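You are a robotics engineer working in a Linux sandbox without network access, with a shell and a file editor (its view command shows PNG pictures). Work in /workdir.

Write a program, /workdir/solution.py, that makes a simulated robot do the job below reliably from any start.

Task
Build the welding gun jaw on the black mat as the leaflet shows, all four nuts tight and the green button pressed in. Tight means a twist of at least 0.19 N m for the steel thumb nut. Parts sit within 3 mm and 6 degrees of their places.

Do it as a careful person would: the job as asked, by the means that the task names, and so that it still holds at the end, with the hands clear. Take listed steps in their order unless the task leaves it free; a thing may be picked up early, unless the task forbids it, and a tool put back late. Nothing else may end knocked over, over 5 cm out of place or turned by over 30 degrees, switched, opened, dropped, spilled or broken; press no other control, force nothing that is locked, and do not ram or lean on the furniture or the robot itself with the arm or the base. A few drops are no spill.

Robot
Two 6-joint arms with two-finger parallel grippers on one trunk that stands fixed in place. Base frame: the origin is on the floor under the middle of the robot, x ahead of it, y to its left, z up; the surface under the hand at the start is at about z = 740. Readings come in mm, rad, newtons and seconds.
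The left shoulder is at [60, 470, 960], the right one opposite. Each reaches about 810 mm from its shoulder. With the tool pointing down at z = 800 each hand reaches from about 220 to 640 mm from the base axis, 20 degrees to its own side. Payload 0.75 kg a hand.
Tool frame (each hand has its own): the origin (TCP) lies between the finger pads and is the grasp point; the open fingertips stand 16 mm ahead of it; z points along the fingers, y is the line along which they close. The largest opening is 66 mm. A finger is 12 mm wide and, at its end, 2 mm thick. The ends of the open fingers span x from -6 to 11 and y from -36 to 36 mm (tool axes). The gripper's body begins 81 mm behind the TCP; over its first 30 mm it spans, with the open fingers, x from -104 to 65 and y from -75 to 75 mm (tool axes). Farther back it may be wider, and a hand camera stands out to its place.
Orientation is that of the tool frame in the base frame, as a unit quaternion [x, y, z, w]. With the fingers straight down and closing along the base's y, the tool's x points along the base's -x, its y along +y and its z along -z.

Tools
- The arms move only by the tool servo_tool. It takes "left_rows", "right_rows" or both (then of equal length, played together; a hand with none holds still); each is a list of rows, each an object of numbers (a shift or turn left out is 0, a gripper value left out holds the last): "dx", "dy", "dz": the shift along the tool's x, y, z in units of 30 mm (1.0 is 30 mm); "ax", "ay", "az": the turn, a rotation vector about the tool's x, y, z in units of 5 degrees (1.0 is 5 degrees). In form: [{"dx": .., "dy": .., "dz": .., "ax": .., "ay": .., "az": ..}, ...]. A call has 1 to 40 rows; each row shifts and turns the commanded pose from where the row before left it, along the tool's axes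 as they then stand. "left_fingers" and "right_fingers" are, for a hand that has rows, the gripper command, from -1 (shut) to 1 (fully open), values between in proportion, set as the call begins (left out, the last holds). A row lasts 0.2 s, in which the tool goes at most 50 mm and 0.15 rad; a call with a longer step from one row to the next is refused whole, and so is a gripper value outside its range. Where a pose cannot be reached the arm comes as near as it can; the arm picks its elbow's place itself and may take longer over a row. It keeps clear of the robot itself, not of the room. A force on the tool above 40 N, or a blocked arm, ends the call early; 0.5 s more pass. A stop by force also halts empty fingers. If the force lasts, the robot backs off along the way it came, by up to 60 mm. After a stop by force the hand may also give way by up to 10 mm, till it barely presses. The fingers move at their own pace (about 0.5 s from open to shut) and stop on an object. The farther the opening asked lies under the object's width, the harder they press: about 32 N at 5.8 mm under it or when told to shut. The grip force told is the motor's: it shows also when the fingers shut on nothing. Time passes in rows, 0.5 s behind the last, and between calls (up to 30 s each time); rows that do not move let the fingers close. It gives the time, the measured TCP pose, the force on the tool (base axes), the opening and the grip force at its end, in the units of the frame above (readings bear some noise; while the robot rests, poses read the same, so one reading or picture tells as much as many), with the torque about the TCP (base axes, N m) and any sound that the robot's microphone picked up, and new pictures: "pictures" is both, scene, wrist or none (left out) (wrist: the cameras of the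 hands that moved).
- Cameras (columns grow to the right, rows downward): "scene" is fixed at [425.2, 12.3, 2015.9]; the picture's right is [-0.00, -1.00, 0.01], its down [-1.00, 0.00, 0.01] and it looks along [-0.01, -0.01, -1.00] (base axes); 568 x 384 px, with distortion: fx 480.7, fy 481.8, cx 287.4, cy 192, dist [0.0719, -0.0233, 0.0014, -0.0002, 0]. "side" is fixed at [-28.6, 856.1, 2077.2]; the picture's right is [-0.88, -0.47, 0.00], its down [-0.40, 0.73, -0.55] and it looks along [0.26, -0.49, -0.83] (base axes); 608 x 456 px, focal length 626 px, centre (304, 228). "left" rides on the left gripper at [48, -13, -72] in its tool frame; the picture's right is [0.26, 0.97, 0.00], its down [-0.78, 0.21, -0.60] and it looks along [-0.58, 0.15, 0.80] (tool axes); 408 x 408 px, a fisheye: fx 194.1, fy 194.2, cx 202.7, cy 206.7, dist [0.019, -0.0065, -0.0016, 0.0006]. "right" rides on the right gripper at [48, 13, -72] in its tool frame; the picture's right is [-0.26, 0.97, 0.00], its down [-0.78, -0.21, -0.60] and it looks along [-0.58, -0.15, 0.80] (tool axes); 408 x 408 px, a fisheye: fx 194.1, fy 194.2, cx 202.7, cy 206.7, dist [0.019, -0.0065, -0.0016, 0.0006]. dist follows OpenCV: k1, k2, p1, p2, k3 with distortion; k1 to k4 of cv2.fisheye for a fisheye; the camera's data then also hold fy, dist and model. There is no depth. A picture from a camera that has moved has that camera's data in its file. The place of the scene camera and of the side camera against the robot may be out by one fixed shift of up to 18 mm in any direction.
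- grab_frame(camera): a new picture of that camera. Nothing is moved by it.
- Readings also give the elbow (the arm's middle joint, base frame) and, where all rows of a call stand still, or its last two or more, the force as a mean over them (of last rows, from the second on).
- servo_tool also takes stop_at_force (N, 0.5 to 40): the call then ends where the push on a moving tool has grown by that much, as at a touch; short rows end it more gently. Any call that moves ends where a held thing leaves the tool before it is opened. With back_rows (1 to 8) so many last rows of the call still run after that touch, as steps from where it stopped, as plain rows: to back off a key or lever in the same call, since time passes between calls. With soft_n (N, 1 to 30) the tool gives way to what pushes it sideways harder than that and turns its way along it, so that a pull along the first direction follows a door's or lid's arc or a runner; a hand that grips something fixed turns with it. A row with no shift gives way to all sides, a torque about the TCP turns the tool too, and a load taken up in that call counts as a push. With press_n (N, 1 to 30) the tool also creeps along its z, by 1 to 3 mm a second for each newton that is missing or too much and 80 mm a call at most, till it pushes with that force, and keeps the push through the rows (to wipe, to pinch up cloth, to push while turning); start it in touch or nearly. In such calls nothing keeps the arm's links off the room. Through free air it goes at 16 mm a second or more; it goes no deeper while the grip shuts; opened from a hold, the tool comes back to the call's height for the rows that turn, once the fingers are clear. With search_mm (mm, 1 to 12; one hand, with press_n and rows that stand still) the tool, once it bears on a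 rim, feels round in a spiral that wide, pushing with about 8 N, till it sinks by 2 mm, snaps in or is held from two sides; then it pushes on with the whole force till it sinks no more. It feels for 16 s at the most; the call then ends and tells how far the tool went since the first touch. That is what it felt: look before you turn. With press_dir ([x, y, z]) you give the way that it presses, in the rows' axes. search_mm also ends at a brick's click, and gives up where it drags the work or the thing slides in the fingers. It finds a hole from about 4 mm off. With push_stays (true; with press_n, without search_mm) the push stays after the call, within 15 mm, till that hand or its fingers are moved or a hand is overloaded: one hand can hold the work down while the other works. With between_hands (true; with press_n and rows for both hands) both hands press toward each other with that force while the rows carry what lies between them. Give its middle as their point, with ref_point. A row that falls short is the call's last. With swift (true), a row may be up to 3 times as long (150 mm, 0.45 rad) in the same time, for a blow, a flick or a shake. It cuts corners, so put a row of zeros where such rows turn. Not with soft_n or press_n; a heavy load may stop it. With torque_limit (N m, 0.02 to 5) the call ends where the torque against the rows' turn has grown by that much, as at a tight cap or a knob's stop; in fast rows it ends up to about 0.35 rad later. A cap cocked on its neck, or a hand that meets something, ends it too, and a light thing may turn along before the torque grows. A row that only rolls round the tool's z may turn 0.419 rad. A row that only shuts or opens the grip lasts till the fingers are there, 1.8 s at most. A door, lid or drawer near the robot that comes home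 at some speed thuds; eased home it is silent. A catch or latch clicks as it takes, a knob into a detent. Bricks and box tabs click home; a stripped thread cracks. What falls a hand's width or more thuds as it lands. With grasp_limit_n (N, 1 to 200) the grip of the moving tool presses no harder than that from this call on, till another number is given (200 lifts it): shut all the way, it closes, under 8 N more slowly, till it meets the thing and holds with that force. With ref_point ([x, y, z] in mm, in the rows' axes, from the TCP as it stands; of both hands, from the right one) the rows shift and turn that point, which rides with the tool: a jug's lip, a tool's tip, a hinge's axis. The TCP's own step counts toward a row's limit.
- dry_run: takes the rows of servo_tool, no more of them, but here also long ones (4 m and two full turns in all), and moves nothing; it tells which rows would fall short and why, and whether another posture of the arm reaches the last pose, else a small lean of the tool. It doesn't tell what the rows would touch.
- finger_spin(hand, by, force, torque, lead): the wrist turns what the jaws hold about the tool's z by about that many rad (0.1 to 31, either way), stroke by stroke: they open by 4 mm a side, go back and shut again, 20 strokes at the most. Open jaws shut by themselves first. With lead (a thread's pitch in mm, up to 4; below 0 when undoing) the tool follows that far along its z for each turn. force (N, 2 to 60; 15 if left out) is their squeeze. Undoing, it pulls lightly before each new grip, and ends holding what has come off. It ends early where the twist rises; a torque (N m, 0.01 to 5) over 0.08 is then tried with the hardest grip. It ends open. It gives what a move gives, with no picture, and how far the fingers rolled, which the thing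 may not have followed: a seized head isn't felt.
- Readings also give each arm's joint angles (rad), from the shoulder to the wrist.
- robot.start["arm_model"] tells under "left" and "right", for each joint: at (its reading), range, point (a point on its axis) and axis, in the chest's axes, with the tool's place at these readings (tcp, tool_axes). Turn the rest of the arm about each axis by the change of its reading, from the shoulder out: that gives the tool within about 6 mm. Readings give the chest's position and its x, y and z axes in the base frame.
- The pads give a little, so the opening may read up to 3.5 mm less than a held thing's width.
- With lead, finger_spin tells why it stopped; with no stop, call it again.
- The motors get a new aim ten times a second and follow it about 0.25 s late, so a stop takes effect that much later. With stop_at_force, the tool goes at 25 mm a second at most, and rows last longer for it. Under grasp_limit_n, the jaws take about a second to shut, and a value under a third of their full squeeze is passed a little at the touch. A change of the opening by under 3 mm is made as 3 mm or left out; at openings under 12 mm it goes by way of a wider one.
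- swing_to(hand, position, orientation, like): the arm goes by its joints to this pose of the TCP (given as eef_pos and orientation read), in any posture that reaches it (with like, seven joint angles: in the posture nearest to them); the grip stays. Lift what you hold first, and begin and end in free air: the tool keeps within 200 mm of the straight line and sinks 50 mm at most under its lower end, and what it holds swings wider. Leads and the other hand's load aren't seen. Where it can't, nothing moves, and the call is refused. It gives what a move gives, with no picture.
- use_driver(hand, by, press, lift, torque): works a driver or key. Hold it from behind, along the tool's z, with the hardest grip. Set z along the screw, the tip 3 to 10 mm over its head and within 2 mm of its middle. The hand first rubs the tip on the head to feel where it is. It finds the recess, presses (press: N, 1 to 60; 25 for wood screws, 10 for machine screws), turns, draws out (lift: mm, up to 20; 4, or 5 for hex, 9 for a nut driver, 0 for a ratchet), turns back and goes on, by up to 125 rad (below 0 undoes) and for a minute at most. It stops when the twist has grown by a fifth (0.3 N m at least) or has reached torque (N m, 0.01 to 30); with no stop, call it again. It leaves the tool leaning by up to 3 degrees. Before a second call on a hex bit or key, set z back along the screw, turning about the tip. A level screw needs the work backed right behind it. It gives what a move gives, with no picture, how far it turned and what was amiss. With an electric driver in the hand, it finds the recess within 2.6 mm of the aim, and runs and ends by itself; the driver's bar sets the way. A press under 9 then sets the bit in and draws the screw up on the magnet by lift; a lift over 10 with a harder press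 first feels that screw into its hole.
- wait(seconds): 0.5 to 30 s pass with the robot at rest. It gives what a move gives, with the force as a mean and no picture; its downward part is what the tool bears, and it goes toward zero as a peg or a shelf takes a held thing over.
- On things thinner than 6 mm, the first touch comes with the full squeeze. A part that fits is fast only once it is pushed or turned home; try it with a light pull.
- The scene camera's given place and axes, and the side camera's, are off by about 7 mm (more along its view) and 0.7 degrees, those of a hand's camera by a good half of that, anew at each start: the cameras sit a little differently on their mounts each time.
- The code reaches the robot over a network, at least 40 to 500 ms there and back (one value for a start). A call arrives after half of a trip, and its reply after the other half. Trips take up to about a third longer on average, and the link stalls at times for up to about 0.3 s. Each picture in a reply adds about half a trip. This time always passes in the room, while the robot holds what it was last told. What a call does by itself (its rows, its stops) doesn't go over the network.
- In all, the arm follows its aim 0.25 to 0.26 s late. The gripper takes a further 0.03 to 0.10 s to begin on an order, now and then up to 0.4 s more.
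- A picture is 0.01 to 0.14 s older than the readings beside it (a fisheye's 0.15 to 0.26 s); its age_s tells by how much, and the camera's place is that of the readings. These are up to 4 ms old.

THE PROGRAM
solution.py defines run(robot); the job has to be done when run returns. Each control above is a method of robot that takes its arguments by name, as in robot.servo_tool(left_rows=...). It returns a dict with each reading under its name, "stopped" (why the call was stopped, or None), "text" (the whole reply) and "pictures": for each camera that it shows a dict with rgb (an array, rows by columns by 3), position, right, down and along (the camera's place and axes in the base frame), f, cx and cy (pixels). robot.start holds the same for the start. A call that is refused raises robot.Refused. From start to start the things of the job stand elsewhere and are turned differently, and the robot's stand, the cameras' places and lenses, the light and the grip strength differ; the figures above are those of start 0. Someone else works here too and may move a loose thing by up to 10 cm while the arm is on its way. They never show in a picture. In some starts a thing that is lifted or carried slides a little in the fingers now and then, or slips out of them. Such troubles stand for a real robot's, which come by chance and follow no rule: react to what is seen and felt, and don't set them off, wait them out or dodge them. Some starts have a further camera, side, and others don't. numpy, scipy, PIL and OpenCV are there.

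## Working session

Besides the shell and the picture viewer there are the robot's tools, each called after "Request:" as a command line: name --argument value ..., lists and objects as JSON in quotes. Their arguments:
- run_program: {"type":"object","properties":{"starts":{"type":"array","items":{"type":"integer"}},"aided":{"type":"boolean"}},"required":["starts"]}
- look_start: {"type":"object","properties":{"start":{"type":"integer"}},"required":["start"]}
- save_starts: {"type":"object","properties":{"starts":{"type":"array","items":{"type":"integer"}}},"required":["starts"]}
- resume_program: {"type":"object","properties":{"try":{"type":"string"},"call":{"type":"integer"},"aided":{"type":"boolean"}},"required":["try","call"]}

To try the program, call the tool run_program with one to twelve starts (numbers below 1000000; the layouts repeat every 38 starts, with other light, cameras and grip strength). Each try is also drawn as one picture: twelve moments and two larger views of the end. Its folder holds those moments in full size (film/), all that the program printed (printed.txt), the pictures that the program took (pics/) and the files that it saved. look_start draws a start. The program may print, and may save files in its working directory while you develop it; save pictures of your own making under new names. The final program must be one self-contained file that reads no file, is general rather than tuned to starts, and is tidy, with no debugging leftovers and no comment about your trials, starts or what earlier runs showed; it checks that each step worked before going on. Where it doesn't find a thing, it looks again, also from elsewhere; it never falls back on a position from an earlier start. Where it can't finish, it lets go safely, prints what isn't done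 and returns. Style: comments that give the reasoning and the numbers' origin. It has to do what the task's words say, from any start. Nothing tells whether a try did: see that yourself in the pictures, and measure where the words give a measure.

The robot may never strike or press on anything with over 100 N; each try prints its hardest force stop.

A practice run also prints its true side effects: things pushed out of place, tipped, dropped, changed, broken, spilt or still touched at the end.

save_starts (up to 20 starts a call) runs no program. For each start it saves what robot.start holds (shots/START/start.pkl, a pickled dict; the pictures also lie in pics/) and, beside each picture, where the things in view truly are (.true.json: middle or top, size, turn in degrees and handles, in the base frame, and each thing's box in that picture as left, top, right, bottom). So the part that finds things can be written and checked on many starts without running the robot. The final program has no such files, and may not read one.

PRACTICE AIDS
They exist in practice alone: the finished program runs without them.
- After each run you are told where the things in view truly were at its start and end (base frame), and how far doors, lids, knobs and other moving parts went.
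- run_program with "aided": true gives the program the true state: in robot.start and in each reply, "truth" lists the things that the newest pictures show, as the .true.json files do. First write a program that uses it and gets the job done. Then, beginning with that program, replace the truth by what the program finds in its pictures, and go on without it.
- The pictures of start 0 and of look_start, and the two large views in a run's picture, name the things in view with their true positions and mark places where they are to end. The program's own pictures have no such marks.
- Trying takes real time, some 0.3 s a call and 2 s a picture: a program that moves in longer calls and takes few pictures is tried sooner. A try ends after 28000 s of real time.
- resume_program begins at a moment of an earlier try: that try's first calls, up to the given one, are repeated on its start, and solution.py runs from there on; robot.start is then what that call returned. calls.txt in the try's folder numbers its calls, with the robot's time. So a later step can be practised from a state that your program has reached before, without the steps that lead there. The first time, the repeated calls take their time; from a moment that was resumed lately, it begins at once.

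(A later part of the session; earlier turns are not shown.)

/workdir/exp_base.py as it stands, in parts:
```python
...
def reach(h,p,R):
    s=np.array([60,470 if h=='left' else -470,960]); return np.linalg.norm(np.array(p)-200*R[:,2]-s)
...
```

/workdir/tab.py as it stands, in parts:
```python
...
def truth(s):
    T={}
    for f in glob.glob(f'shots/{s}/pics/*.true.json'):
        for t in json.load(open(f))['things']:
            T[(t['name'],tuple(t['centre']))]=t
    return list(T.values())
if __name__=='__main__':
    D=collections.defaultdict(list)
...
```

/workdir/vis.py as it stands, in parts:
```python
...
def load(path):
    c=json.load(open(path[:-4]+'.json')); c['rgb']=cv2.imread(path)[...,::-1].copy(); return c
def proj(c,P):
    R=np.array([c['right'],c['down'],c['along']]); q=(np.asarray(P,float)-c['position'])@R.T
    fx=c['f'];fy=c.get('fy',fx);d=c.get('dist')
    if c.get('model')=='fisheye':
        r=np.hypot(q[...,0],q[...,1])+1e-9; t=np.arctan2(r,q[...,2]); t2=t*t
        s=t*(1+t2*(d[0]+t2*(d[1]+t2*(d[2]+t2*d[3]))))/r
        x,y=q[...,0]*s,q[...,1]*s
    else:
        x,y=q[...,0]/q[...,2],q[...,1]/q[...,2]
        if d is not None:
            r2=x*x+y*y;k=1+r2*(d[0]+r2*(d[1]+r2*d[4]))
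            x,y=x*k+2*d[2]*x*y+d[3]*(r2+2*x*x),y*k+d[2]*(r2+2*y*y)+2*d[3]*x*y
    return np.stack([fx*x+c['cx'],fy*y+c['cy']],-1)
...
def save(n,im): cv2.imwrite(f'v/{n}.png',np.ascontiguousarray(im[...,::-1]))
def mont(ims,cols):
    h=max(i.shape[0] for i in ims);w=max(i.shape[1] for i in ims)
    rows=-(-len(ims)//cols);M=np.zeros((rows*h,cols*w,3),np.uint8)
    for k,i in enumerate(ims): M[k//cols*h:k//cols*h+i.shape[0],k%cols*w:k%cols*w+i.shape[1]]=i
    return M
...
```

View /workdir/v/a.png

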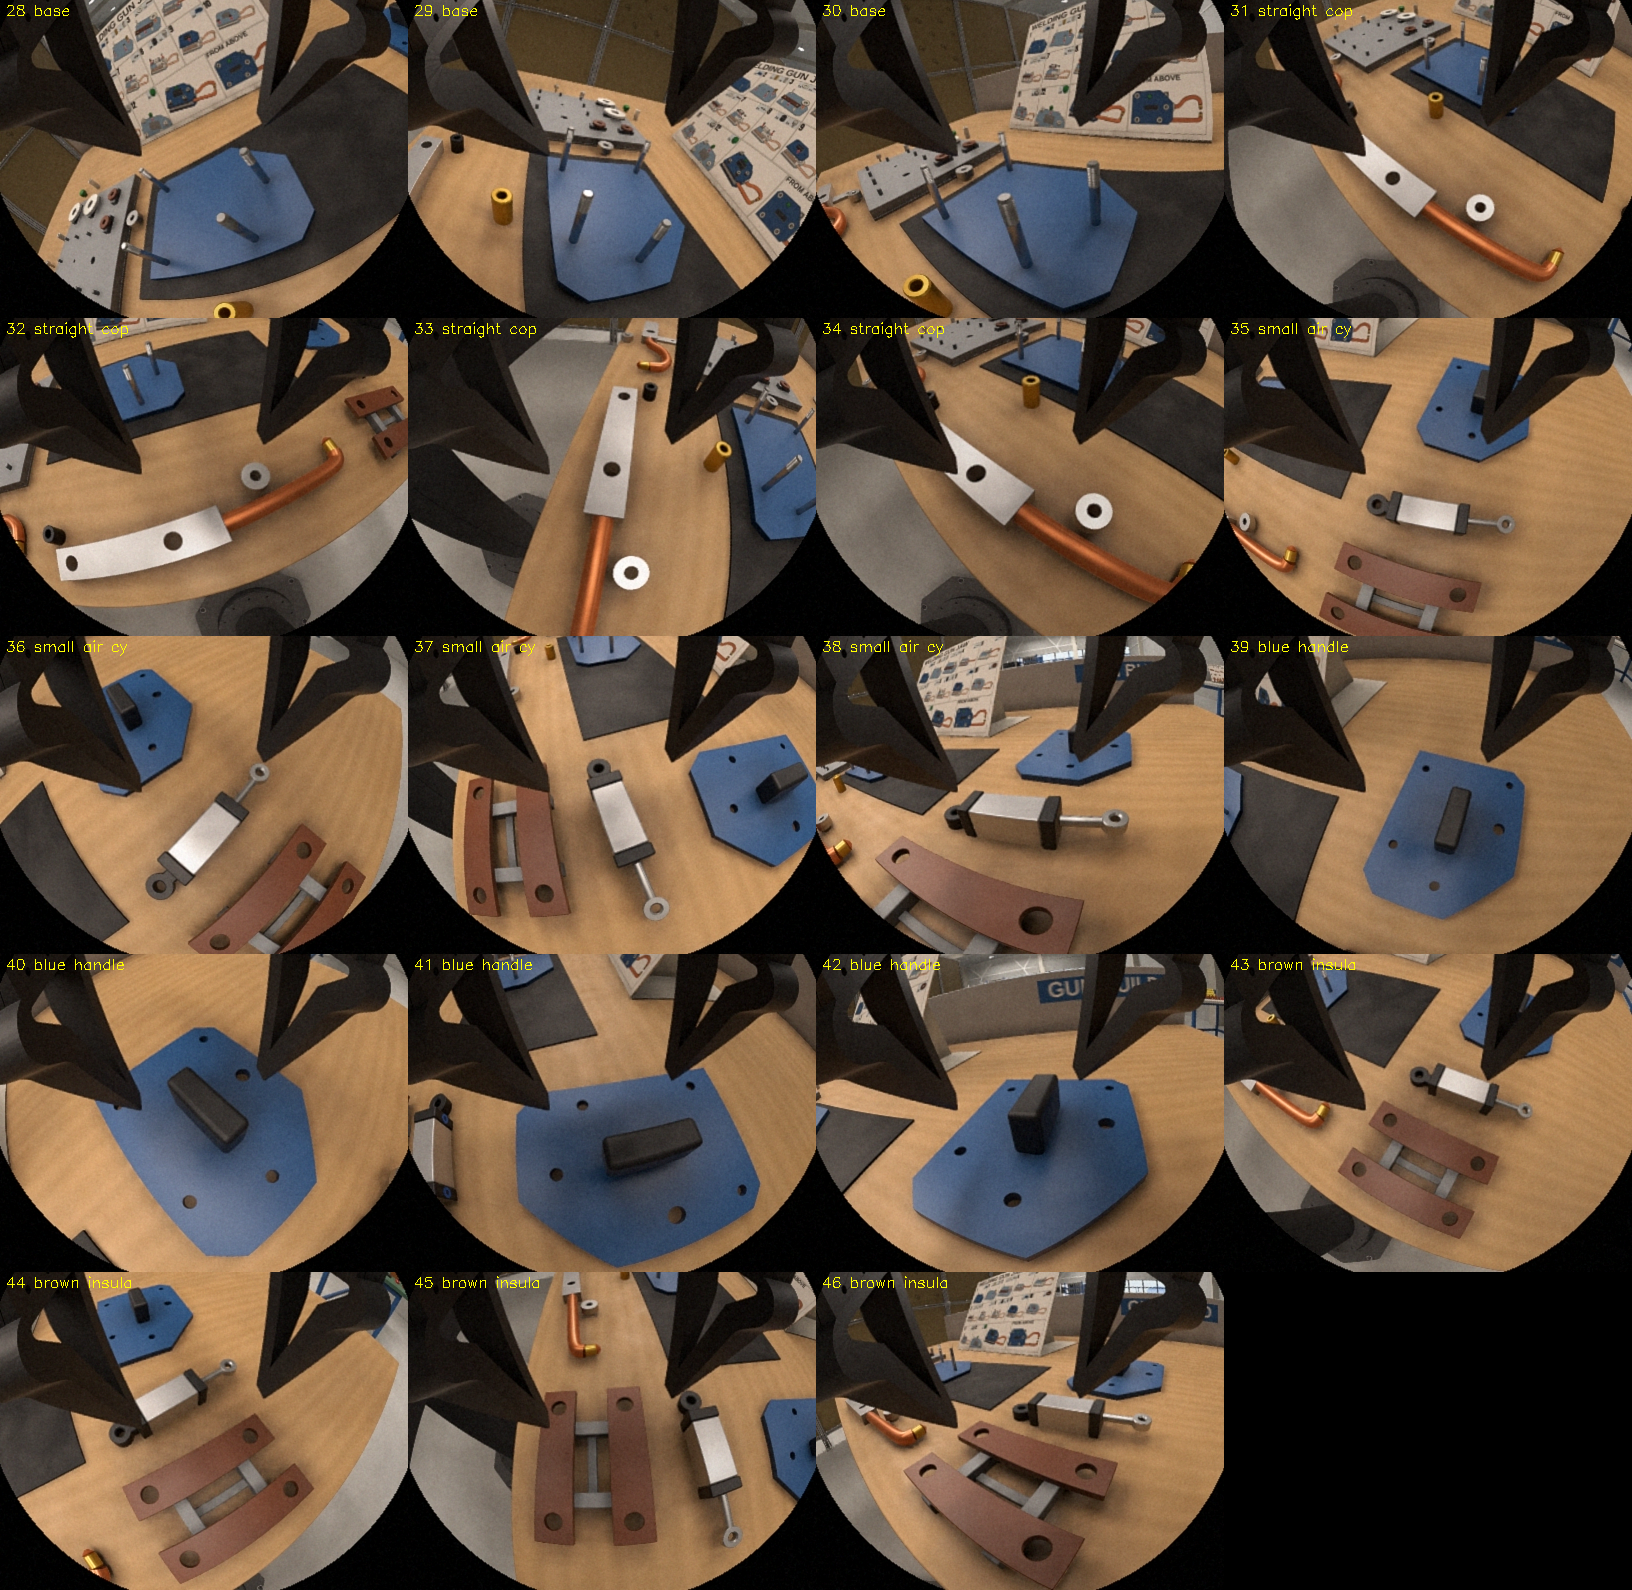

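```bash
mkdir -p /workdir/src; cd /workdir; cat > src/a_geometry.py <<'E'
import itertools

import cv2
import numpy as np
from scipy.spatial import ConvexHull

# ----------------------------------------------------------------------------------------------
# Rigid motions. Lengths are mm, angles rad, poses 4 x 4 matrices.
# ----------------------------------------------------------------------------------------------
X, Y, Z = np.eye(3)
DEG = np.pi / 180
TABLE = 740.0  # the bench top, from the task's description


def norm(v):
    return np.linalg.norm(v, axis=-1)


def unit(v):
    v = np.asarray(v, float)
    return v / (norm(v)[..., None] + 1e-12)


def wrap(angle):
    return (angle + np.pi) % (2 * np.pi) - np.pi


def rot(v):
    return cv2.Rodrigues(np.asarray(v, float))[0]


def rotvec(R):
    v = np.array([R[2, 1] - R[1, 2], R[0, 2] - R[2, 0], R[1, 0] - R[0, 1]]) / 2
    s, c = norm(v), (np.trace(R[:3, :3]) - 1) / 2
    if s < 1e-6 and c < 0:
        return cv2.Rodrigues(np.ascontiguousarray(R[:3, :3]))[0].ravel()
    return v * (np.arctan2(s, c) / s if s > 1e-12 else 1.0)


def angle_between(a, b):
    return np.arctan2(norm(np.cross(a, b)), np.dot(a, b))


def turn_onto(a, b):
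    """The least rotation that takes direction a onto b."""
    axis = np.cross(a, b)
    if norm(axis) < 1e-9:
        axis = np.cross(a, X if abs(unit(a)[0]) < 0.9 else Y)
    return rot(unit(axis) * angle_between(a, b))


def pose(p=(0, 0, 0), R=None):
    T = np.eye(4)
    T[:3, 3] = p
    if R is not None:
        T[:3, :3] = R
    return T


def flat_pose(x, y, z, yaw=0.0):
    return pose((x, y, z), rot(Z * yaw))


def inverse(T):
    return pose(-T[:3, :3].T @ T[:3, 3], T[:3, :3].T)


def apply(T, points):
    return np.asarray(points, float) @ T[:3, :3].T + T[:3, 3]


def shifted(T, by):
    return pose(T[:3, 3] + by, T[:3, :3])


def nudged(T, step):
    """T shifted by step[:3] and turned by step[3:] about its own origin, in the outer axes."""
    return pose(T[:3, 3] + step[:3], rot(step[3:]) @ T[:3, :3])


def gap(T, U):
    """The step for which nudged(T, step) is U."""
    return np.r_[U[:3, 3] - T[:3, 3], rotvec(U[:3, :3] @ T[:3, :3].T)]


def heading(T):
    return np.arctan2(T[1, 0], T[0, 0])


def cross_matrix(v):
    return np.array([[0, -v[2], v[1]], [v[2], 0, -v[0]], [-v[1], v[0], 0.0]])


# ----------------------------------------------------------------------------------------------
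# Shapes: unions of convex solids, with the lines that a camera sees of them.
# ----------------------------------------------------------------------------------------------
class Piece:
    """One convex solid or one mark on a face.

    planes: rows (n, d), inside where n.x <= d.   creases: rows (point, tangent, n1, n2) along the
    edges between two faces.   limbs: rows (axis point, axis, radius) of round walls, whose outline
    depends on the viewer.   skin: rows (point, normal) on the surface.
    """

    def __init__(self, paint, planes=None, creases=(), limbs=(), skin=(), bore=None):
        self.paint, self.planes, self.bore = paint, planes, bore
        self.creases = np.vstack(creases) if len(creases) else np.zeros((0, 12))
        self.limbs = np.vstack(limbs) if len(limbs) else np.zeros((0, 7))
        self.skin = np.vstack(skin) if len(skin) else np.zeros((0, 6))


def columns(points, *others):
    return np.hstack([points] + [np.broadcast_to(o, (len(points), np.shape(o)[-1])) for o in others])


def along(a, b, step, least=1):
    n = max(least, int(norm(b - a) / step + 0.37))
    return a + (np.arange(n)[:, None] + 0.5) / n * (b - a)


def circle(axis, n):
    u = unit(np.cross(axis, Y if abs(axis[1]) < 0.9 else X))
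    a = (np.arange(n)[:, None] + 0.5) * 2 * np.pi / n
    return np.cos(a) * u + np.sin(a) * np.cross(axis, u)


def slab(outline, z0, z1, paint, step=4.0):
    """An upright prism over a convex, anticlockwise outline."""
    corners = np.c_[np.array(outline, float), np.zeros(len(outline))]
    ahead = np.roll(corners, -1, 0)
    sides = np.cross(unit(ahead - corners), Z)
    planes = np.vstack([np.c_[sides, (sides * corners).sum(1)], [*Z, z1], [*-Z, -z0]])
    creases, skin = [], []
    for a, b, n, before in zip(corners, ahead, sides, np.roll(sides, 1, 0)):
        for z, face in ((z0, -Z), (z1, Z)):
            creases.append(columns(along(a, b, step) + z * Z, unit(b - a), n, face))
        creases.append(columns(along(a + z0 * Z, a + z1 * Z, step), Z, n, before))
        for level in along(z0 * Z, z1 * Z, 1.5 * step):
            skin.append(columns(along(a, b, 1.5 * step) + level, n))
    low, high = corners.min(0), corners.max(0)
    grid = (along(low * X, high * X, 1.5 * step)[:, None] + along(low * Y, high * Y, 1.5 * step)).reshape(-1, 3)
    grid = grid[(grid @ sides.T < planes[:-2, 3] - 1).all(1)]
    skin += [columns(grid + z1 * Z, Z), columns(grid + z0 * Z, -Z)]
    return Piece(paint, planes, creases, skin=skin)


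def box(x0, x1, y0, y1, z0, z1, paint, step=4.0):
    return slab([(x0, y0), (x1, y0), (x1, y1), (x0, y1)], z0, z1, paint, step)


def rod(a, b, radius, paint, rims=(True, True), step=2.5):
    a, b = np.array(a, float), np.array(b, float)
    axis = unit(b - a)
    sides = circle(axis, 10)
    planes = np.vstack([np.c_[sides, sides @ a + radius * np.cos(np.pi / 10)], [*axis, axis @ b], [*-axis, -axis @ a]])
    out = circle(axis, max(12, int(2 * np.pi * radius / step + 0.37)))
    creases, skin = [], [columns(c + radius * sides, sides) for c in along(a, b, 2 * step)]
    for end, face, has_rim in ((a, -axis, rims[0]), (b, axis, rims[1])):
        if has_rim:
            creases.append(columns(end + radius * out, np.cross(axis, out), out, face))
            skin += [columns(end + share * radius * sides, face) for share in (0.3, 0.78)]
    return Piece(paint, planes, creases, [columns(along(a, b, step, 2), axis, [radius])], skin)


def post(x, y, z0, z1, diameter, paint, rims=(True, True)):
    return rod((x, y, z0), (x, y, z1), diameter / 2, paint, rims)


def tube(path, radius, paint):
    return [rod(a, b, radius, paint, (False, False), 4.0) for a, b in zip(path, path[1:])]


def hole(x, y, z0, z1, diameter, through=True):
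    out = circle(Z, max(12, int(np.pi * diameter / 2.5 + 0.37)))
    faces = ((z1, Z), (z0, -Z)) if through else ((z1, Z),)
    creases = [columns((x, y, z) + diameter / 2 * out, np.cross(Z, out), n, n) for z, n in faces]
    return Piece("hole", creases=creases, bore=(x, y, z0, z1, diameter / 2))


def lump(points, paint):
    """The convex hull of some points, as an obstacle without lines of its own."""
    faces = ConvexHull(points).equations * [1, 1, 1, -1]
    _, first = np.unique(np.round(faces, 4), axis=0, return_index=True)
    piece = Piece(paint, faces[first])
    piece.corners = np.array(points, float)
    return piece


class Shape:
    def __init__(self, *pieces):
        self.pieces = pieces
        self.bores = [p.bore for p in pieces if p.bore]
        self.creases = np.vstack([p.creases for p in pieces])
        self.limbs = np.vstack([p.limbs for p in pieces])
        self.crease_piece = np.concatenate([np.full(len(p.creases), i) for i, p in enumerate(pieces)])
        self.limb_piece = np.concatenate([np.full(len(p.limbs), i) for i, p in enumerate(pieces)])
        solids = [p.planes for p in pieces if p.planes is not None]
        most = max(map(len, solids))
        self.planes = np.array([np.vstack([s, np.repeat(s[:1], most - len(s), 0)]) for s in solids])
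        skin = np.vstack([p.skin for p in pieces])
        paint = np.concatenate([np.full(len(p.skin), p.paint, object) for p in pieces])
        bare = self.depth(skin[:, :3] + 0.8 * skin[:, 3:]) > 0
        for x, y, _, _, radius in self.bores:
            bare &= norm(skin[:, :2] - (x, y)) > radius + 0.7
        self.skin, self.paint = skin[bare], paint[bare]
        self.cloud = np.vstack([skin[:, :3], self.creases[:, :3]] + [getattr(p, "corners", np.zeros((0, 3))) for p in pieces])
        self.middle = (self.cloud.min(0) + self.cloud.max(0)) / 2
        self.radius = norm(self.cloud - self.middle).max()

    def depth(self, points):
        """Distance to the nearest solid, below zero inside (an underestimate off corners)."""
        heights = points @ self.planes[..., :3].reshape(-1, 3).T - self.planes[..., 3].ravel()
        return heights.reshape(len(points), *self.planes.shape[:2]).max(2).min(1)

    def hides(self, points, eye, margin=-0.35):
        """Which points lie behind or in a solid as seen from eye (all in the shape's frame)."""
        hidden = np.zeros(len(points), bool)
        sight = eye - points
        share = np.clip(((self.middle - points) * sight).sum(1) / (sight ** 2).sum(1), 0, 1)
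        near = norm(points + share[:, None] * sight - self.middle) < self.radius + abs(margin) + 1
        if near.any():
            normals, size = self.planes[..., :3].reshape(-1, 3).T, (near.sum(), *self.planes.shape[:2])
            room = (self.planes[..., 3].ravel() + margin - points[near] @ normals).reshape(size)
            rate = (sight[near] @ normals).reshape(size)
            share = room / np.where(np.abs(rate) < 1e-9, 1e-9, rate)
            enters = np.where(rate < -1e-9, share, 0).max(2)
            leaves = np.where(rate >= -1e-9, share, 1).min(2)
            hidden[near] = (np.maximum(enters, 0) < np.minimum(leaves, 1)).any(1)
        return hidden

    def lines(self, eye):
        """Points, tangents, outward directions, piece numbers and is-outline flags facing eye."""
        P, T, N1, N2 = np.split(self.creases, 4, 1)
        sight = unit(eye - P)
        front1, front2 = (sight * N1).sum(1) > 0.02, (sight * N2).sum(1) > 0.02
        C, A, r = self.limbs[:, :3], self.limbs[:, 3:6], self.limbs[:, 6:]
        towards = eye - C
        towards -= (towards * A).sum(1, keepdims=True) * A
        sine = np.minimum(r / (norm(towards)[:, None] + 1e-9), 1)
        forward, aside = unit(towards) * sine, np.cross(A, unit(towards)) * np.sqrt(1 - sine ** 2)
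        outside = sine[:, 0] < 0.9
        return dict(
            points=np.vstack([P, C + r * (forward + aside), C + r * (forward - aside)]),
            tangents=np.vstack([T, A, A]),
            outward=np.vstack([N1 + N2, forward + aside, forward - aside]),
            piece=np.r_[self.crease_piece, self.limb_piece, self.limb_piece],
            outline=np.r_[front1 != front2, outside, outside],
            facing=np.r_[front1 | front2, outside, outside])
E
cat > src/b_camera.py <<'E'


# ----------------------------------------------------------------------------------------------
# Pictures
# ----------------------------------------------------------------------------------------------
class View:
    """A picture with its lens and its pose T (columns: right, down, along)."""

    def __init__(self, picture):
        self.rgb = np.asarray(picture["rgb"])
        self.told = pose(picture["position"], self.nearest_rotation(picture))
        self.T = self.told
        self.focal = np.array([picture["f"], picture.get("fy", picture["f"])])
        self.centre = np.array([picture["cx"], picture["cy"]])
        self.fisheye = picture.get("model") == "fisheye"
        self.dist = np.asarray(picture.get("dist", np.zeros(5)), float)
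        self.screens = []  # (shape, pose in the camera's frame) of the camera's own gripper
        # Brightness and two colour differences; colour counts double, since shadows hardly change it.
        mix = np.array([[0.33, 0.34, 0.33], [1.0, 0.0, -1.0], [-0.6, 1.2, -0.6]], np.float32)
        self.tones = self.rgb.astype(np.float32) @ mix.T

    @staticmethod
    def nearest_rotation(picture):
        u, _, vt = np.linalg.svd(np.array([picture["right"], picture["down"], picture["along"]], float).T)
        return u @ vt

    @property
    def eye(self):
        return self.T[:3, 3]

    def pixels(self, points):
        q = (points - self.eye) @ self.T[:3, :3]
        k = self.dist
        if self.fisheye:
            r = np.hypot(q[..., 0], q[..., 1]) + 1e-9
            t = np.minimum(np.arctan2(r, q[..., 2]), 1.5)
            t2 = t * t
            xy = q[..., :2] * (t * (1 + t2 * (k[0] + t2 * (k[1] + t2 * (k[2] + t2 * k[3])))) / r)[..., None]
        else:
            x, y = (np.clip(q[..., i] / np.maximum(q[..., 2], 1), -1.2, 1.2) for i in (0, 1))
            r2 = x * x + y * y
            s = 1 + r2 * (k[0] + r2 * (k[1] + r2 * k[4]))
            xy = np.stack([x * s + 2 * k[2] * x * y + k[3] * (r2 + 2 * x * x),
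                           y * s + k[2] * (r2 + 2 * y * y) + 2 * k[3] * x * y], -1)
        return xy * self.focal + self.centre

    def rays(self, pixels):
        xy, k = (np.asarray(pixels, float) - self.centre) / self.focal, self.dist
        if self.fisheye:
            r = t = norm(xy) + 1e-9
            for _ in range(5):
                t2 = t * t
                t = r / (1 + t2 * (k[0] + t2 * (k[1] + t2 * (k[2] + t2 * k[3]))))
            q = np.concatenate([xy * (np.sin(t) / r)[..., None], np.cos(t)[..., None]], -1)
        else:
            bare = xy
            for _ in range(5):
                r2 = (bare ** 2).sum(-1, keepdims=True)
                bare = xy / (1 + r2 * (k[0] + r2 * (k[1] + r2 * k[4])))
            q = unit(np.concatenate([bare, np.ones_like(bare[..., :1])], -1))
        return q @ self.T[:3, :3].T

    def on_level(self, pixels, z):
        rays = self.rays(pixels)
        return self.eye + rays * ((z - self.eye[2]) / np.minimum(rays[..., 2], -0.02))[..., None]

    def inside(self, pixels, border=3):
        height, width = self.rgb.shape[:2]
        ok = ((pixels > border) & (pixels < (width - 1 - border, height - 1 - border))).all(-1)
        if self.fisheye:  # the lens's image circle ends 62 degrees off its axis
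            ok &= norm((pixels - self.centre) / self.focal) < 1.07 - border / self.focal[0]
        return ok

    def sees(self, points, others=()):
        """Which points are in the picture and not behind the gripper or one of others (shape, pose)."""
        ok = self.inside(self.pixels(points))
        screens = [(shape, self.T @ T, 1.0) for shape, T in self.screens]
        for shape, T, margin in screens + [(shape, T, -0.35) for shape, T in others]:
            if ok.any():
                back = inverse(T)
                ok[ok] = ~shape.hides(apply(back, points[ok]), apply(back, self.eye), margin)
        return ok

    def lines_of(self, shape, T, others=()):
        """The lines of a shape at pose T that this picture shows, in the base frame."""
        lines = shape.lines(apply(inverse(T), self.eye))
        points = apply(T, lines["points"])
        keep = lines["facing"].copy()
        keep[keep] = self.sees(points[keep], [(shape, T), *others])
        tangents = lines["tangents"] @ T[:3, :3].T
        keep &= norm(np.cross(tangents, unit(points - self.eye))) > 0.2
        return dict(index=np.flatnonzero(keep), points=points[keep], tangents=tangents[keep],
                    outward=lines["outward"][keep] @ T[:3, :3].T, piece=lines["piece"][keep],
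                    outline=lines["outline"][keep])

    def across(self, points, tangents):
        """Pixels, their lines' normals in the picture, and px along that normal per mm of shift."""
        at = self.pixels(points)
        slopes = (self.pixels(points[:, None] + 0.05 * np.eye(3)) - at[:, None]) / 0.05
        run = unit(np.einsum("nij,ni->nj", slopes, tangents))
        normals = run[:, ::-1] * (1, -1)
        return at, normals, np.einsum("nij,nj->ni", slopes, normals)

    def sample(self, image, pixels):
        flat = pixels.reshape(-1, 2).astype(np.float32)
        count = len(flat)
        flat = np.vstack([flat, np.zeros((-count % 256 or 0, 2), np.float32)]).reshape(-1, 256, 2)
        if not count:
            return np.zeros(pixels.shape[:-1] + image.shape[2:], image.dtype)
        values = cv2.remap(image, flat, None, cv2.INTER_LINEAR, borderMode=cv2.BORDER_REPLICATE)
        return values.reshape(-1, *image.shape[2:])[:count].reshape(pixels.shape[:-1] + image.shape[2:])

    def edges_near(self, at, normals, reach, most=3):
        """Offsets (px) and strengths of the clearest edges that cross each normal within reach."""
        steps = np.arange(-2 * int(reach) - 4, 2 * int(reach) + 5) / 2
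        spots = at[:, None] + steps[:, None] * normals[:, None]
        run = normals[:, None, ::-1] * (1, -1)
        profile = sum(self.sample(self.tones, spots + k * run) for k in (-1, 0, 1)) / 3
        slope = norm(profile[:, 3:] - profile[:, :-3]) / 1.5
        steps = (steps[3:] + steps[:-3]) / 2
        before, here, after = slope[:, :-2], slope[:, 1:-1], slope[:, 2:]
        peaks = np.where((here >= before) & (here > after), here, 0)
        exact = steps[1:-1] + 0.25 * (before - after) / np.minimum(before - 2 * here + after, -1e-6)
        order = np.argsort(-peaks, 1)[:, :most]
        return np.take_along_axis(exact, order, 1), np.take_along_axis(peaks, order, 1)
E
cat > dev.py <<'E'
import glob,pickle,json,sys
def _load():
    src=''.join(open(f).read() for f in sorted(glob.glob('/workdir/src/*.py')))
    open('/workdir/built.py','w').write(src)
_load()
from built import *
import vis
np.set_printoptions(precision=2,suppress=True,linewidth=170)
def draw(v,items,s=3,col=(255,0,255),im=None,others=None):
    if im is None: im=cv2.resize(v.rgb,None,fx=s,fy=s,interpolation=cv2.INTER_CUBIC)
    for k,(sh,T) in enumerate(items):
        L=v.lines_of(sh,T,[o for j,o in enumerate(items) if j!=k] if others is None else others)
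        for p in v.pixels(L['points']):
            cv2.circle(im,tuple(np.round(((p+.5)*s-.5)*4).astype(int)),3,col,-1,cv2.LINE_AA,2)
    return im
def rect(v,T,x0,x1,y0,y1,z=0,res=0.25,grid=10):
    a,b=np.meshgrid(np.arange(x0,x1,res),np.arange(y1,y0,-res))
    P=apply(T,np.stack([a,b,a*0+z],-1));m=v.pixels(P).astype(np.float32)
    im=cv2.remap(v.rgb,m,None,cv2.INTER_CUBIC)
    if grid:
        for x in range(int(np.ceil(x0/grid))*grid,int(x1),grid):
            for y in range(int(np.ceil(y0/grid))*grid,int(y1),grid):
                cv2.circle(im,(int(round((x-x0)/res)),int(round((y1-y)/res))),2 if x or y else 4,(0,255,0) if x%(5*grid) or y%(5*grid) else (255,0,0),-1)
    return im
E
cat > t4.py <<'E'
from dev import *
v=View(pickle.load(open('shots/0/start.pkl','rb'))['pictures']['scene'])
T=flat_pose(500,80,0,-90*DEG)
vis.save('a',np.vstack([rect(v,T,-320,340,-80,180,z=741,res=.4),rect(v,T,-320,340,-80,180,z=758,res=.4)]))
E
python3 t4.py
```

```text
(no output)
```

View /workdir/v/a.png

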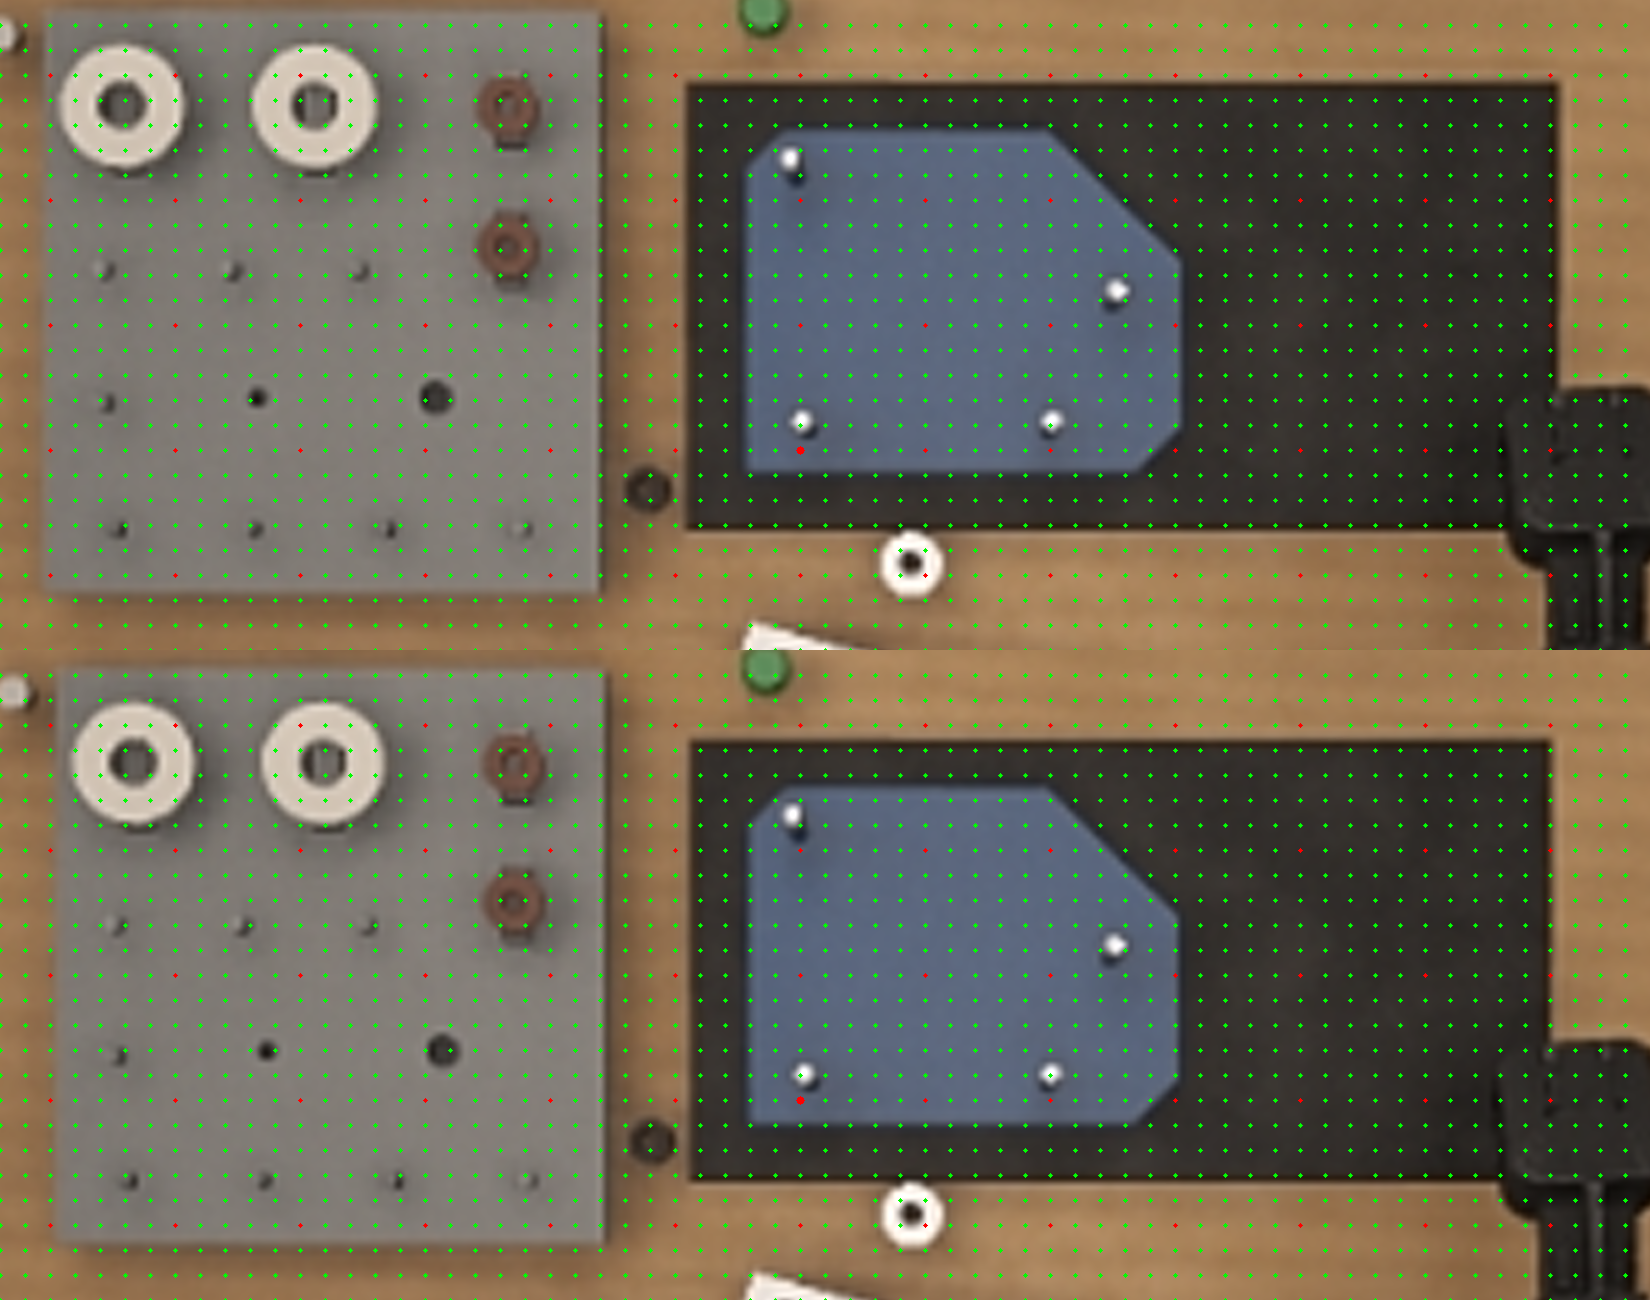

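```bash
cd /workdir; cat > models_dev.py <<'E'
from dev import *
PAR=dict(
 base=dict(x0=-24,y0=-18,x1=149,y1=118,c1=16,c2=53,c3=15,t=8,bx=96,px=121,py=51,cx=-4,cy=104,h=62,d=8),
 mat=dict(w=349,l=179,t=2),
 tray=dict(w=220,l=230,h=18,h1x=-25,h2x=45,hy=-38,h1d=8,h2d=14,r1y=12,r1x=-85,r1s=50,r2x=-84,r3y=-90,r3x=-80,r3s=53,ph=8,pd=7),
 wwash=dict(d=19),bwash=dict(d=9),
 strip=dict(s=96,d=15),
 straight=dict(x0=-17,x1=132,w=28,h=18,s=96,d=14,r=7,xe=265,ye=30),
 hooked=dict(x0=-76,x1=36,w=30,h=18,d=19,lx0=-6,lx1=15,ly=58,lz=6,hx=5,hy=48,hd=7),
 cyl=dict(x0=14,x1=26,x2=80,x3=92,w=28,b=26,ed=24,eh=12,hd=9,s=125,rd=18,rh=8,rhd=8,rr=4),
 top=dict(t=8,d=10,bx=52,by=98,bd=13,hx0=30,hx1=90,hy0=41,hy1=61,hh=40),
)
def outline(p): return [(p['x0'],p['y0']),(p['x1']-p['c1'],p['y0']),(p['x1'],p['y0']+p['c1']),(p['x1'],p['y1']-p['c2']),(p['x1']-p['c2'],p['y1']),(p['x0']+p['c3'],p['y1']),(p['x0'],p['y1']-p['c3'])]
def studs(p): return [(0,0),(p['bx'],0),(p['px'],p['py']),(p['cx'],p['cy'])]
def make(n,P):
    p=P[n]
    if n=='base': return Shape(slab(outline(p),0,p['t'],'blue'),*[post(x,y,p['t'],p['h'],p['d'],'steel') for x,y in studs(p)])
    if n=='mat': return Shape(box(-p['w']/2,p['w']/2,-p['l']/2,p['l']/2,0,p['t'],'black',8))
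    if n=='tray':
        pegs=[(p['r1x']+k*p['r1s'],p['r1y']) for k in range(3)]+[(p['r2x'],p['hy'])]+[(p['r3x']+k*p['r3s'],p['r3y']) for k in range(4)]
        return Shape(box(-p['w']/2,p['w']/2,-p['l']/2,p['l']/2,0,p['h'],'grey',7),hole(p['h1x'],p['hy'],0,p['h'],p['h1d'],False),hole(p['h2x'],p['hy'],0,p['h'],p['h2d'],False),*[post(x,y,p['h'],p['h']+p['ph'],p['pd'],'grey') for x,y in pegs])
    if n=='wwash': return Shape(post(0,0,0,6,48,'white'),hole(0,0,0,6,p['d']))
    if n=='bwash': return Shape(post(0,0,0,5,24,'brown'),hole(0,0,0,5,p['d']))
    if n=='strip': return Shape(box(-65,65,-15,15,0,6,'brown'),hole(-p['s']/2,0,0,6,p['d']),hole(p['s']/2,0,0,6,p['d']))
    if n=='straight': return Shape(box(p['x0'],p['x1'],-p['w']/2,p['w']/2,0,p['h'],'alu'),hole(0,0,0,p['h'],p['d']),hole(p['s'],0,0,p['h'],p['d']),rod((p['x1'],0,p['h']/2),(p['xe']-20,0,p['h']/2),p['r'],'copper',(False,False),4))
    if n=='hooked': return Shape(box(p['x0'],p['x1'],-p['w']/2,p['w']/2,0,p['h'],'alu'),hole(0,0,0,p['h'],p['d']),box(p['lx0'],p['lx1'],p['w']/2-1,p['ly'],0,p['lz'],'alu'),hole(p['hx'],p['hy'],0,p['lz'],p['hd']))
    if n=='cyl':
        w,b=p['w']/2,p['b']/2
        return Shape(box(p['x0'],p['x1'],-w,w,14-w,14+w,'black',3),box(p['x1'],p['x2'],-b,b,14-b,14+b,'alu',3),box(p['x2'],p['x3'],-w,w,14-w,14+w,'black',3),post(0,0,14-p['eh']/2,14+p['eh']/2,p['ed'],'black'),hole(0,0,14-p['eh']/2,14+p['eh']/2,p['hd']),post(p['s'],0,14-p['rh']/2,14+p['rh']/2,p['rd'],'steel'),hole(p['s'],0,14-p['rh']/2,14+p['rh']/2,p['rhd']),rod((p['x3'],0,14),(p['s']-p['rd']/2,0,14),p['rr'],'steel',(False,False)))
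    if n=='top':
        b=P['base']
        return Shape(slab(outline(b),0,p['t'],'blue'),*[hole(x,y,0,p['t'],p['d']) for x,y in studs(b)],hole(p['bx'],p['by'],0,p['t'],p['bd']),box(p['hx0'],p['hx1'],p['hy0'],p['hy1'],p['t'],p['hh'],'black'))
def tour(run):
    L=[r for r in pickle.load(open(run+'/log.pkl','rb')) if r.get('pictures')]
    V=[]
    for r in L:
        for h,c in r['pictures'].items():
            v=View(c);v.hand=h;v.r=r;v.tag=r.get('tag');V.append(v)
    for h in ('left','right'):
        vs=[v for v in V if v.hand==h]
        if not vs: continue
        m=np.percentile([v.rgb.max(2) for v in vs],85,axis=0)<75
        m=cv2.dilate(m.astype(np.uint8),np.ones((7,7),np.uint8))
        for v in vs: v.mask=m
    return V
_sees=View.sees
def sees(self,points,others=()):
    ok=_sees(self,points,others)
    if hasattr(self,'mask'): ok&=self.sample(self.mask,self.pixels(points))==0
    return ok
View.sees=sees
def initial(s):
    import tab
    T={}
    for t in tab.truth(s): T.setdefault(t['name'],[]).append(t)
    w=max(T['white thrust washer'],key=lambda t:t['centre'][1])['centre']
    W=flat_pose(w[0],w[1],740,-90*DEG)
    B=[['tray',W@pose((75,-75,0))],['mat',W@pose((392,-75.5,0))],['base',W@pose((266.5,-124,2))]]
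    def add(n,name,off):
        for t in T[name]:
            B.append([n,flat_pose(*t['centre'][:2],t['foot_top_z'][0] if n not in('straight','hooked') else 740,t['yaw']*DEG)@pose(off)])
    add('wwash','white thrust washer',(0,0,0));add('bwash','brown insulating washer',(0,0,0));add('strip','brown insulating strip',(0,0,0))
    add('straight','straight copper arm',(-128,-8,0));add('hooked','hooked copper arm',(-37,-21,0));add('cyl','small air cylinder',(-61,0,0));add('top','blue handle plate',(-62.5,-50,0))
    return B
E
cat > t5.py <<'E'
from models_dev import *
ims=[]
for s,ks in ((11,(0,4,7,13,28,35)),(27,(0,4,7,31,35,39))):
    V=tour(f'runs/006_start{s}');B=[(make(n,PAR),T) for n,T in initial(s)]
    for k in ks: ims.append(draw(V[k],B,1,(0,255,0))[::-1,::-1][90:])
vis.save('a',vis.mont(ims,4))
E
time python3 t5.py
```

```text
real	0m1.559s
user	0m1.439s
sys	0m0.304s
```

View /workdir/v/a.png

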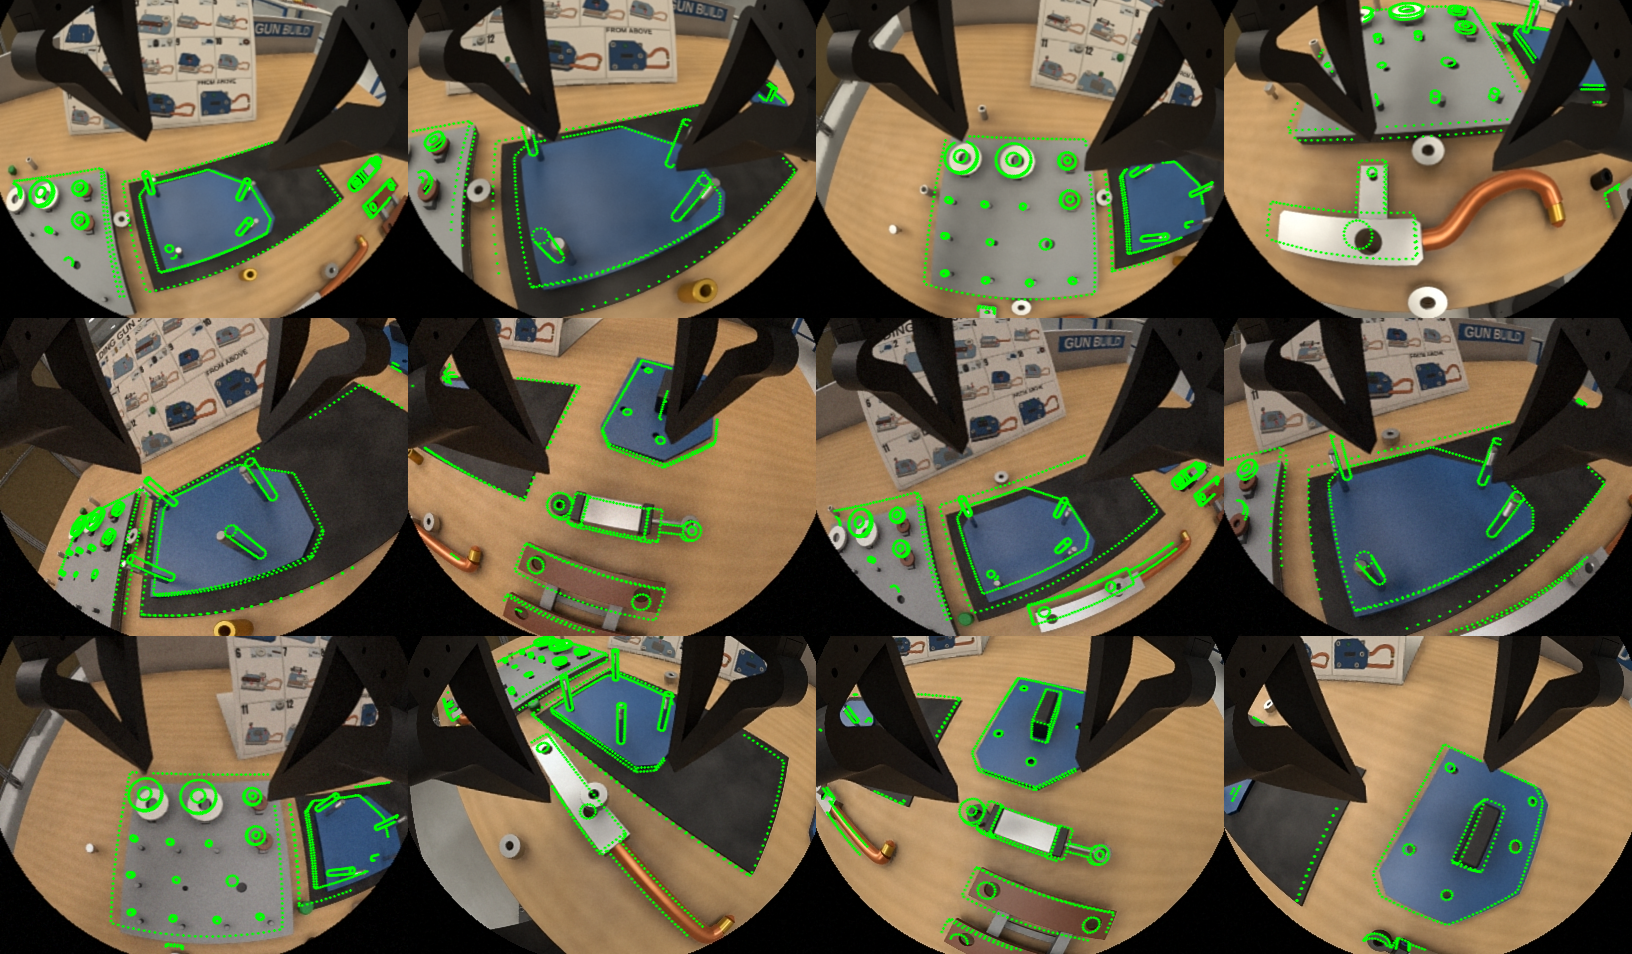

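```bash
cd /workdir; cat > bundle.py <<'E'
from models_dev import *
import copy,scipy.sparse as sp, scipy.sparse.linalg as spl
rng=np.random.default_rng(0)
def gather(v,B):
    out=[]
    for k,(sh,T) in enumerate(B):
        if norm(apply(T,sh.middle)-v.eye)>420: continue
        L=v.lines_of(sh,T,[o for j,o in enumerate(B) if j!=k])
        if len(L['points'])==0: continue
        at,n,g=v.across(L['points'],L['tangents']);L.update(at=at,n=n,g=g,k=k)
        L['w']=np.minimum(1,3*norm(g))*np.where(L['outline'],1,.6)
        out.append(L)
    return out
def coarse(v,B,sp_,sr):
    G=gather(v,B)
    if not G: return
    at,n,g,P,w=(np.concatenate([L[k] for L in G]) for k in('at','n','g','points','w'))
    J=-np.c_[g,np.cross(P-v.eye,g)]
    S=np.array([sp_]*3+[sr]*3);R=30
    off,st=v.edges_near(at,n,R,8)
    grid=np.arange(-R,R+1);mu=np.zeros(6);C=np.diag(S**2)
    for sg,m in ((3,3000),(2,1000),(1.5,600),(1,600),(.8,400)):
        prof=(np.minimum(st/15,1)[:,:,None]*np.exp(-.5*((off[:,:,None]-grid)/sg)**2)).max(1)
        prof-=prof.mean(1,keepdims=True);prof*=w[:,None]
        D=rng.multivariate_normal(mu,C,m);D[0]=mu
        idx=np.clip(np.round(D@J.T).astype(int)+R,0,2*R)
        sc=prof[np.arange(len(at)),idx].sum(1)-3*((D/S)**2).sum(1)
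        o=np.argsort(-sc)[:20];mu=D[o[0]];C=(D[o]-mu).T@(D[o]-mu)/20*.7+np.diag(S**2)*.002
    v.T=nudged(v.T,mu)
def bundle(runs,P,free,iters,reach=3,sig=1.):
    keys=[(n,k) for n in free for k in P[n]]
    for it in range(iters):
        SH={n:make(n,P) for n in P};SD={}
        for n,k in keys:
            Q=copy.deepcopy(P);Q[n][k]+=1e-3
            SD[n,k]={m:make(m,Q) for m in ([n]+(['top'] if n=='base' else [])) if m in P}
        N=len(keys);blocks=[];prior=[(i,1/5.,0) for i in range(N)]
        for R in runs:
            R['o']=N;N+=6*len(R['B'])
            for k,(n,T) in enumerate(R['B']):
                d=gap(T,R['B0'][k][1]);s=1/.4 if n in('wwash','bwash') else 1/10
                for j,w in enumerate([s,s,50,1e4,1e4,1e4 if n.endswith('wash') else 30]): prior.append((R['o']+6*k+j,w,d[j]))
            for v in R['V']:
                v.o=N;N+=6;d=gap(v.T,v.told)
                for j,w in enumerate([1/10]*3+[1/.07]*3): prior.append((v.o+j,w,d[j]))
        H=np.zeros((N,N));b=np.zeros(N);tot=[]
        for R in runs:
            B=[(SH[n],T) for n,T in R['B']]
            for v in R['V']:
                v.inl=[0,0]
                for L in gather(v,B):
                    n,T=R['B'][L['k']];g=L['g'];Pp=L['points']
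                    off,st=v.edges_near(L['at'],L['n'],reach)
                    sc=np.minimum(st/12,1)**2*np.exp(-.5*(off/(2*sig))**2);j=sc.argmax(1);ii=np.arange(len(j));r=off[ii,j];s=st[ii,j]
                    w=L['w']*np.clip((s-3)/12,0,1)/(1+(r/sig)**2)**2/4
                    cols=[v.o+np.arange(6),R['o']+6*L['k']+np.arange(6)];Js=[-np.c_[g,np.cross(Pp-v.eye,g)],np.c_[g,np.cross(Pp-T[:3,3],g)]]
                    e=apply(inverse(T),v.eye);p0=SH[n].lines(e)['points']
                    for i,key in enumerate(keys):
                        if n in SD[key]:
                            p1=SD[key][n].lines(e)['points']
                            if len(p1)==len(p0): cols.append([i]);Js.append((((p1-p0)[L['index']]@T[:3,:3].T*g).sum(1)/1e-3)[:,None])
                    c=np.concatenate(cols);J=np.hstack(Js)
                    H[np.ix_(c,c)]+=J.T@(J*w[:,None]);b[c]+=J.T@(w*r);tot.append(r[s>8]);v.inl[0]+=((s>8)&(abs(r)<1)).sum();v.inl[1]+=len(r)
        for i,w,d in prior: H[i,i]+=w*w;b[i]+=w*w*d
        x=np.linalg.solve(H,b);C=np.linalg.inv(H)
        for i,(n,k) in enumerate(keys): P[n][k]+=float(np.clip(x[i],-2,2))
        for R in runs:
            for k,o in enumerate(R['B']): o[1]=nudged(o[1],x[R['o']+6*k:][:6])
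            for v in R['V']: v.T=nudged(v.T,x[v.o:v.o+6]);v.C=C[v.o:v.o+6,v.o:v.o+6]
        print(it,'med',np.median(np.abs(np.concatenate(tot))),flush=True)
    return {k:C[i,i]**.5 for i,k in enumerate(keys)}
def show(P):
    for n in P: print(n,{k:round(v,1) for k,v in P[n].items()})
if __name__=='__main__':
    P=copy.deepcopy(PAR);runs=[]
    for s in (6,11,27):
        R=dict(V=tour(f'runs/006_start{s}'),B=initial(s),s=s);R['B0']=copy.deepcopy(R['B']);runs.append(R)
        B=[(make(n,P),T) for n,T in R['B']]
        for v in R['V']: coarse(v,B,5,2.5*DEG);coarse(v,B,2,.7*DEG)
    bundle(runs,P,[],2,5,2)
    bundle(runs,P,list(P),5,5,2)
    bundle(runs,P,list(P),5,3,1)
    bundle(runs,P,list(P),3,3,.6)
    show(P);pickle.dump((P,runs),open('bundle.pkl','wb'))
E
time python3 bundle.py
```

```text
0 med 0.5464440882205963
1 med 0.4704321324825287
0 med 0.4624357745051384
1 med 0.3132069855928421
2 med 0.28199349343776703
3 med 0.2693700585514307
4 med 0.25990322045981884
0 med 0.2477123698918149
1 med 0.23480825312435627
2 med 0.22990636341273785
3 med 0.22845994122326374
4 med 0.22746147215366364
0 med 0.22414474189281464
1 med 0.21918652579188347
2 med 0.2166052833199501
base {'x0': -25.1, 'y0': -16.7, 'x1': 148.6, 'y1': 119.7, 'c1': 17.9, 'c2': 52.8, 'c3': 15.0, 't': 7.8, 'bx': 95.7, 'px': 120.9, 'py': 50.3, 'cx': -5.0, 'cy': 100.7, 'h': 62.3, 'd': 7.3}
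mat {'w': 352.5, 'l': 181.5, 't': 0.6}
tray {'w': 220.7, 'l': 230.5, 'h': 17.6, 'h1x': -24.9, 'h2x': 45.4, 'hy': -38.7, 'h1d': 6.7, 'h2d': 12.7, 'r1y': 12.1, 'r1x': -85.5, 'r1s': 50.4, 'r2x': -86.4, 'r3y': -90.6, 'r3x': -80.3, 'r3s': 53.3, 'ph': 6.3, 'pd': 6.2}
wwash {'d': 18.4}
bwash {'d': 9.0}
strip {'s': 95.0, 'd': 14.3}
straight {'x0': -17.5, 'x1': 135.6, 'w': 30.0, 'h': 17.1, 's': 95.6, 'd': 13.8, 'r': 7.8, 'xe': 265.0, 'ye': 30.0}
hooked {'x0': -75.3, 'x1': 34.9, 'w': 31.7, 'h': 17.6, 'd': 18.5, 'lx0': -11.0, 'lx1': 10.9, 'ly': 60.1, 'lz': 5.6, 'hx': 6.9, 'hy': 49.0, 'hd': 8.2}
cyl {'x0': 15.5, 'x1': 25.5, 'x2': 76.4, 'x3': 86.9, 'w': 26.6, 'b': 24.5, 'ed': 22.0, 'eh': 0.2, 'hd': 10.2, 's': 124.4, 'rd': 17.2, 'rh': 12.3, 'rhd': 8.9, 'rr': 2.9}
top {'t': 7.4, 'd': 8.5, 'bx': 50.3, 'by': 95.5, 'bd': 12.2, 'hx0': 31.5, 'hx1': 87.0, 'hy0': 39.1, 'hy1': 57.5, 'hh': 38.3}
real	1m2.508s
user	1m20.542s
sys	0m1.065s
```

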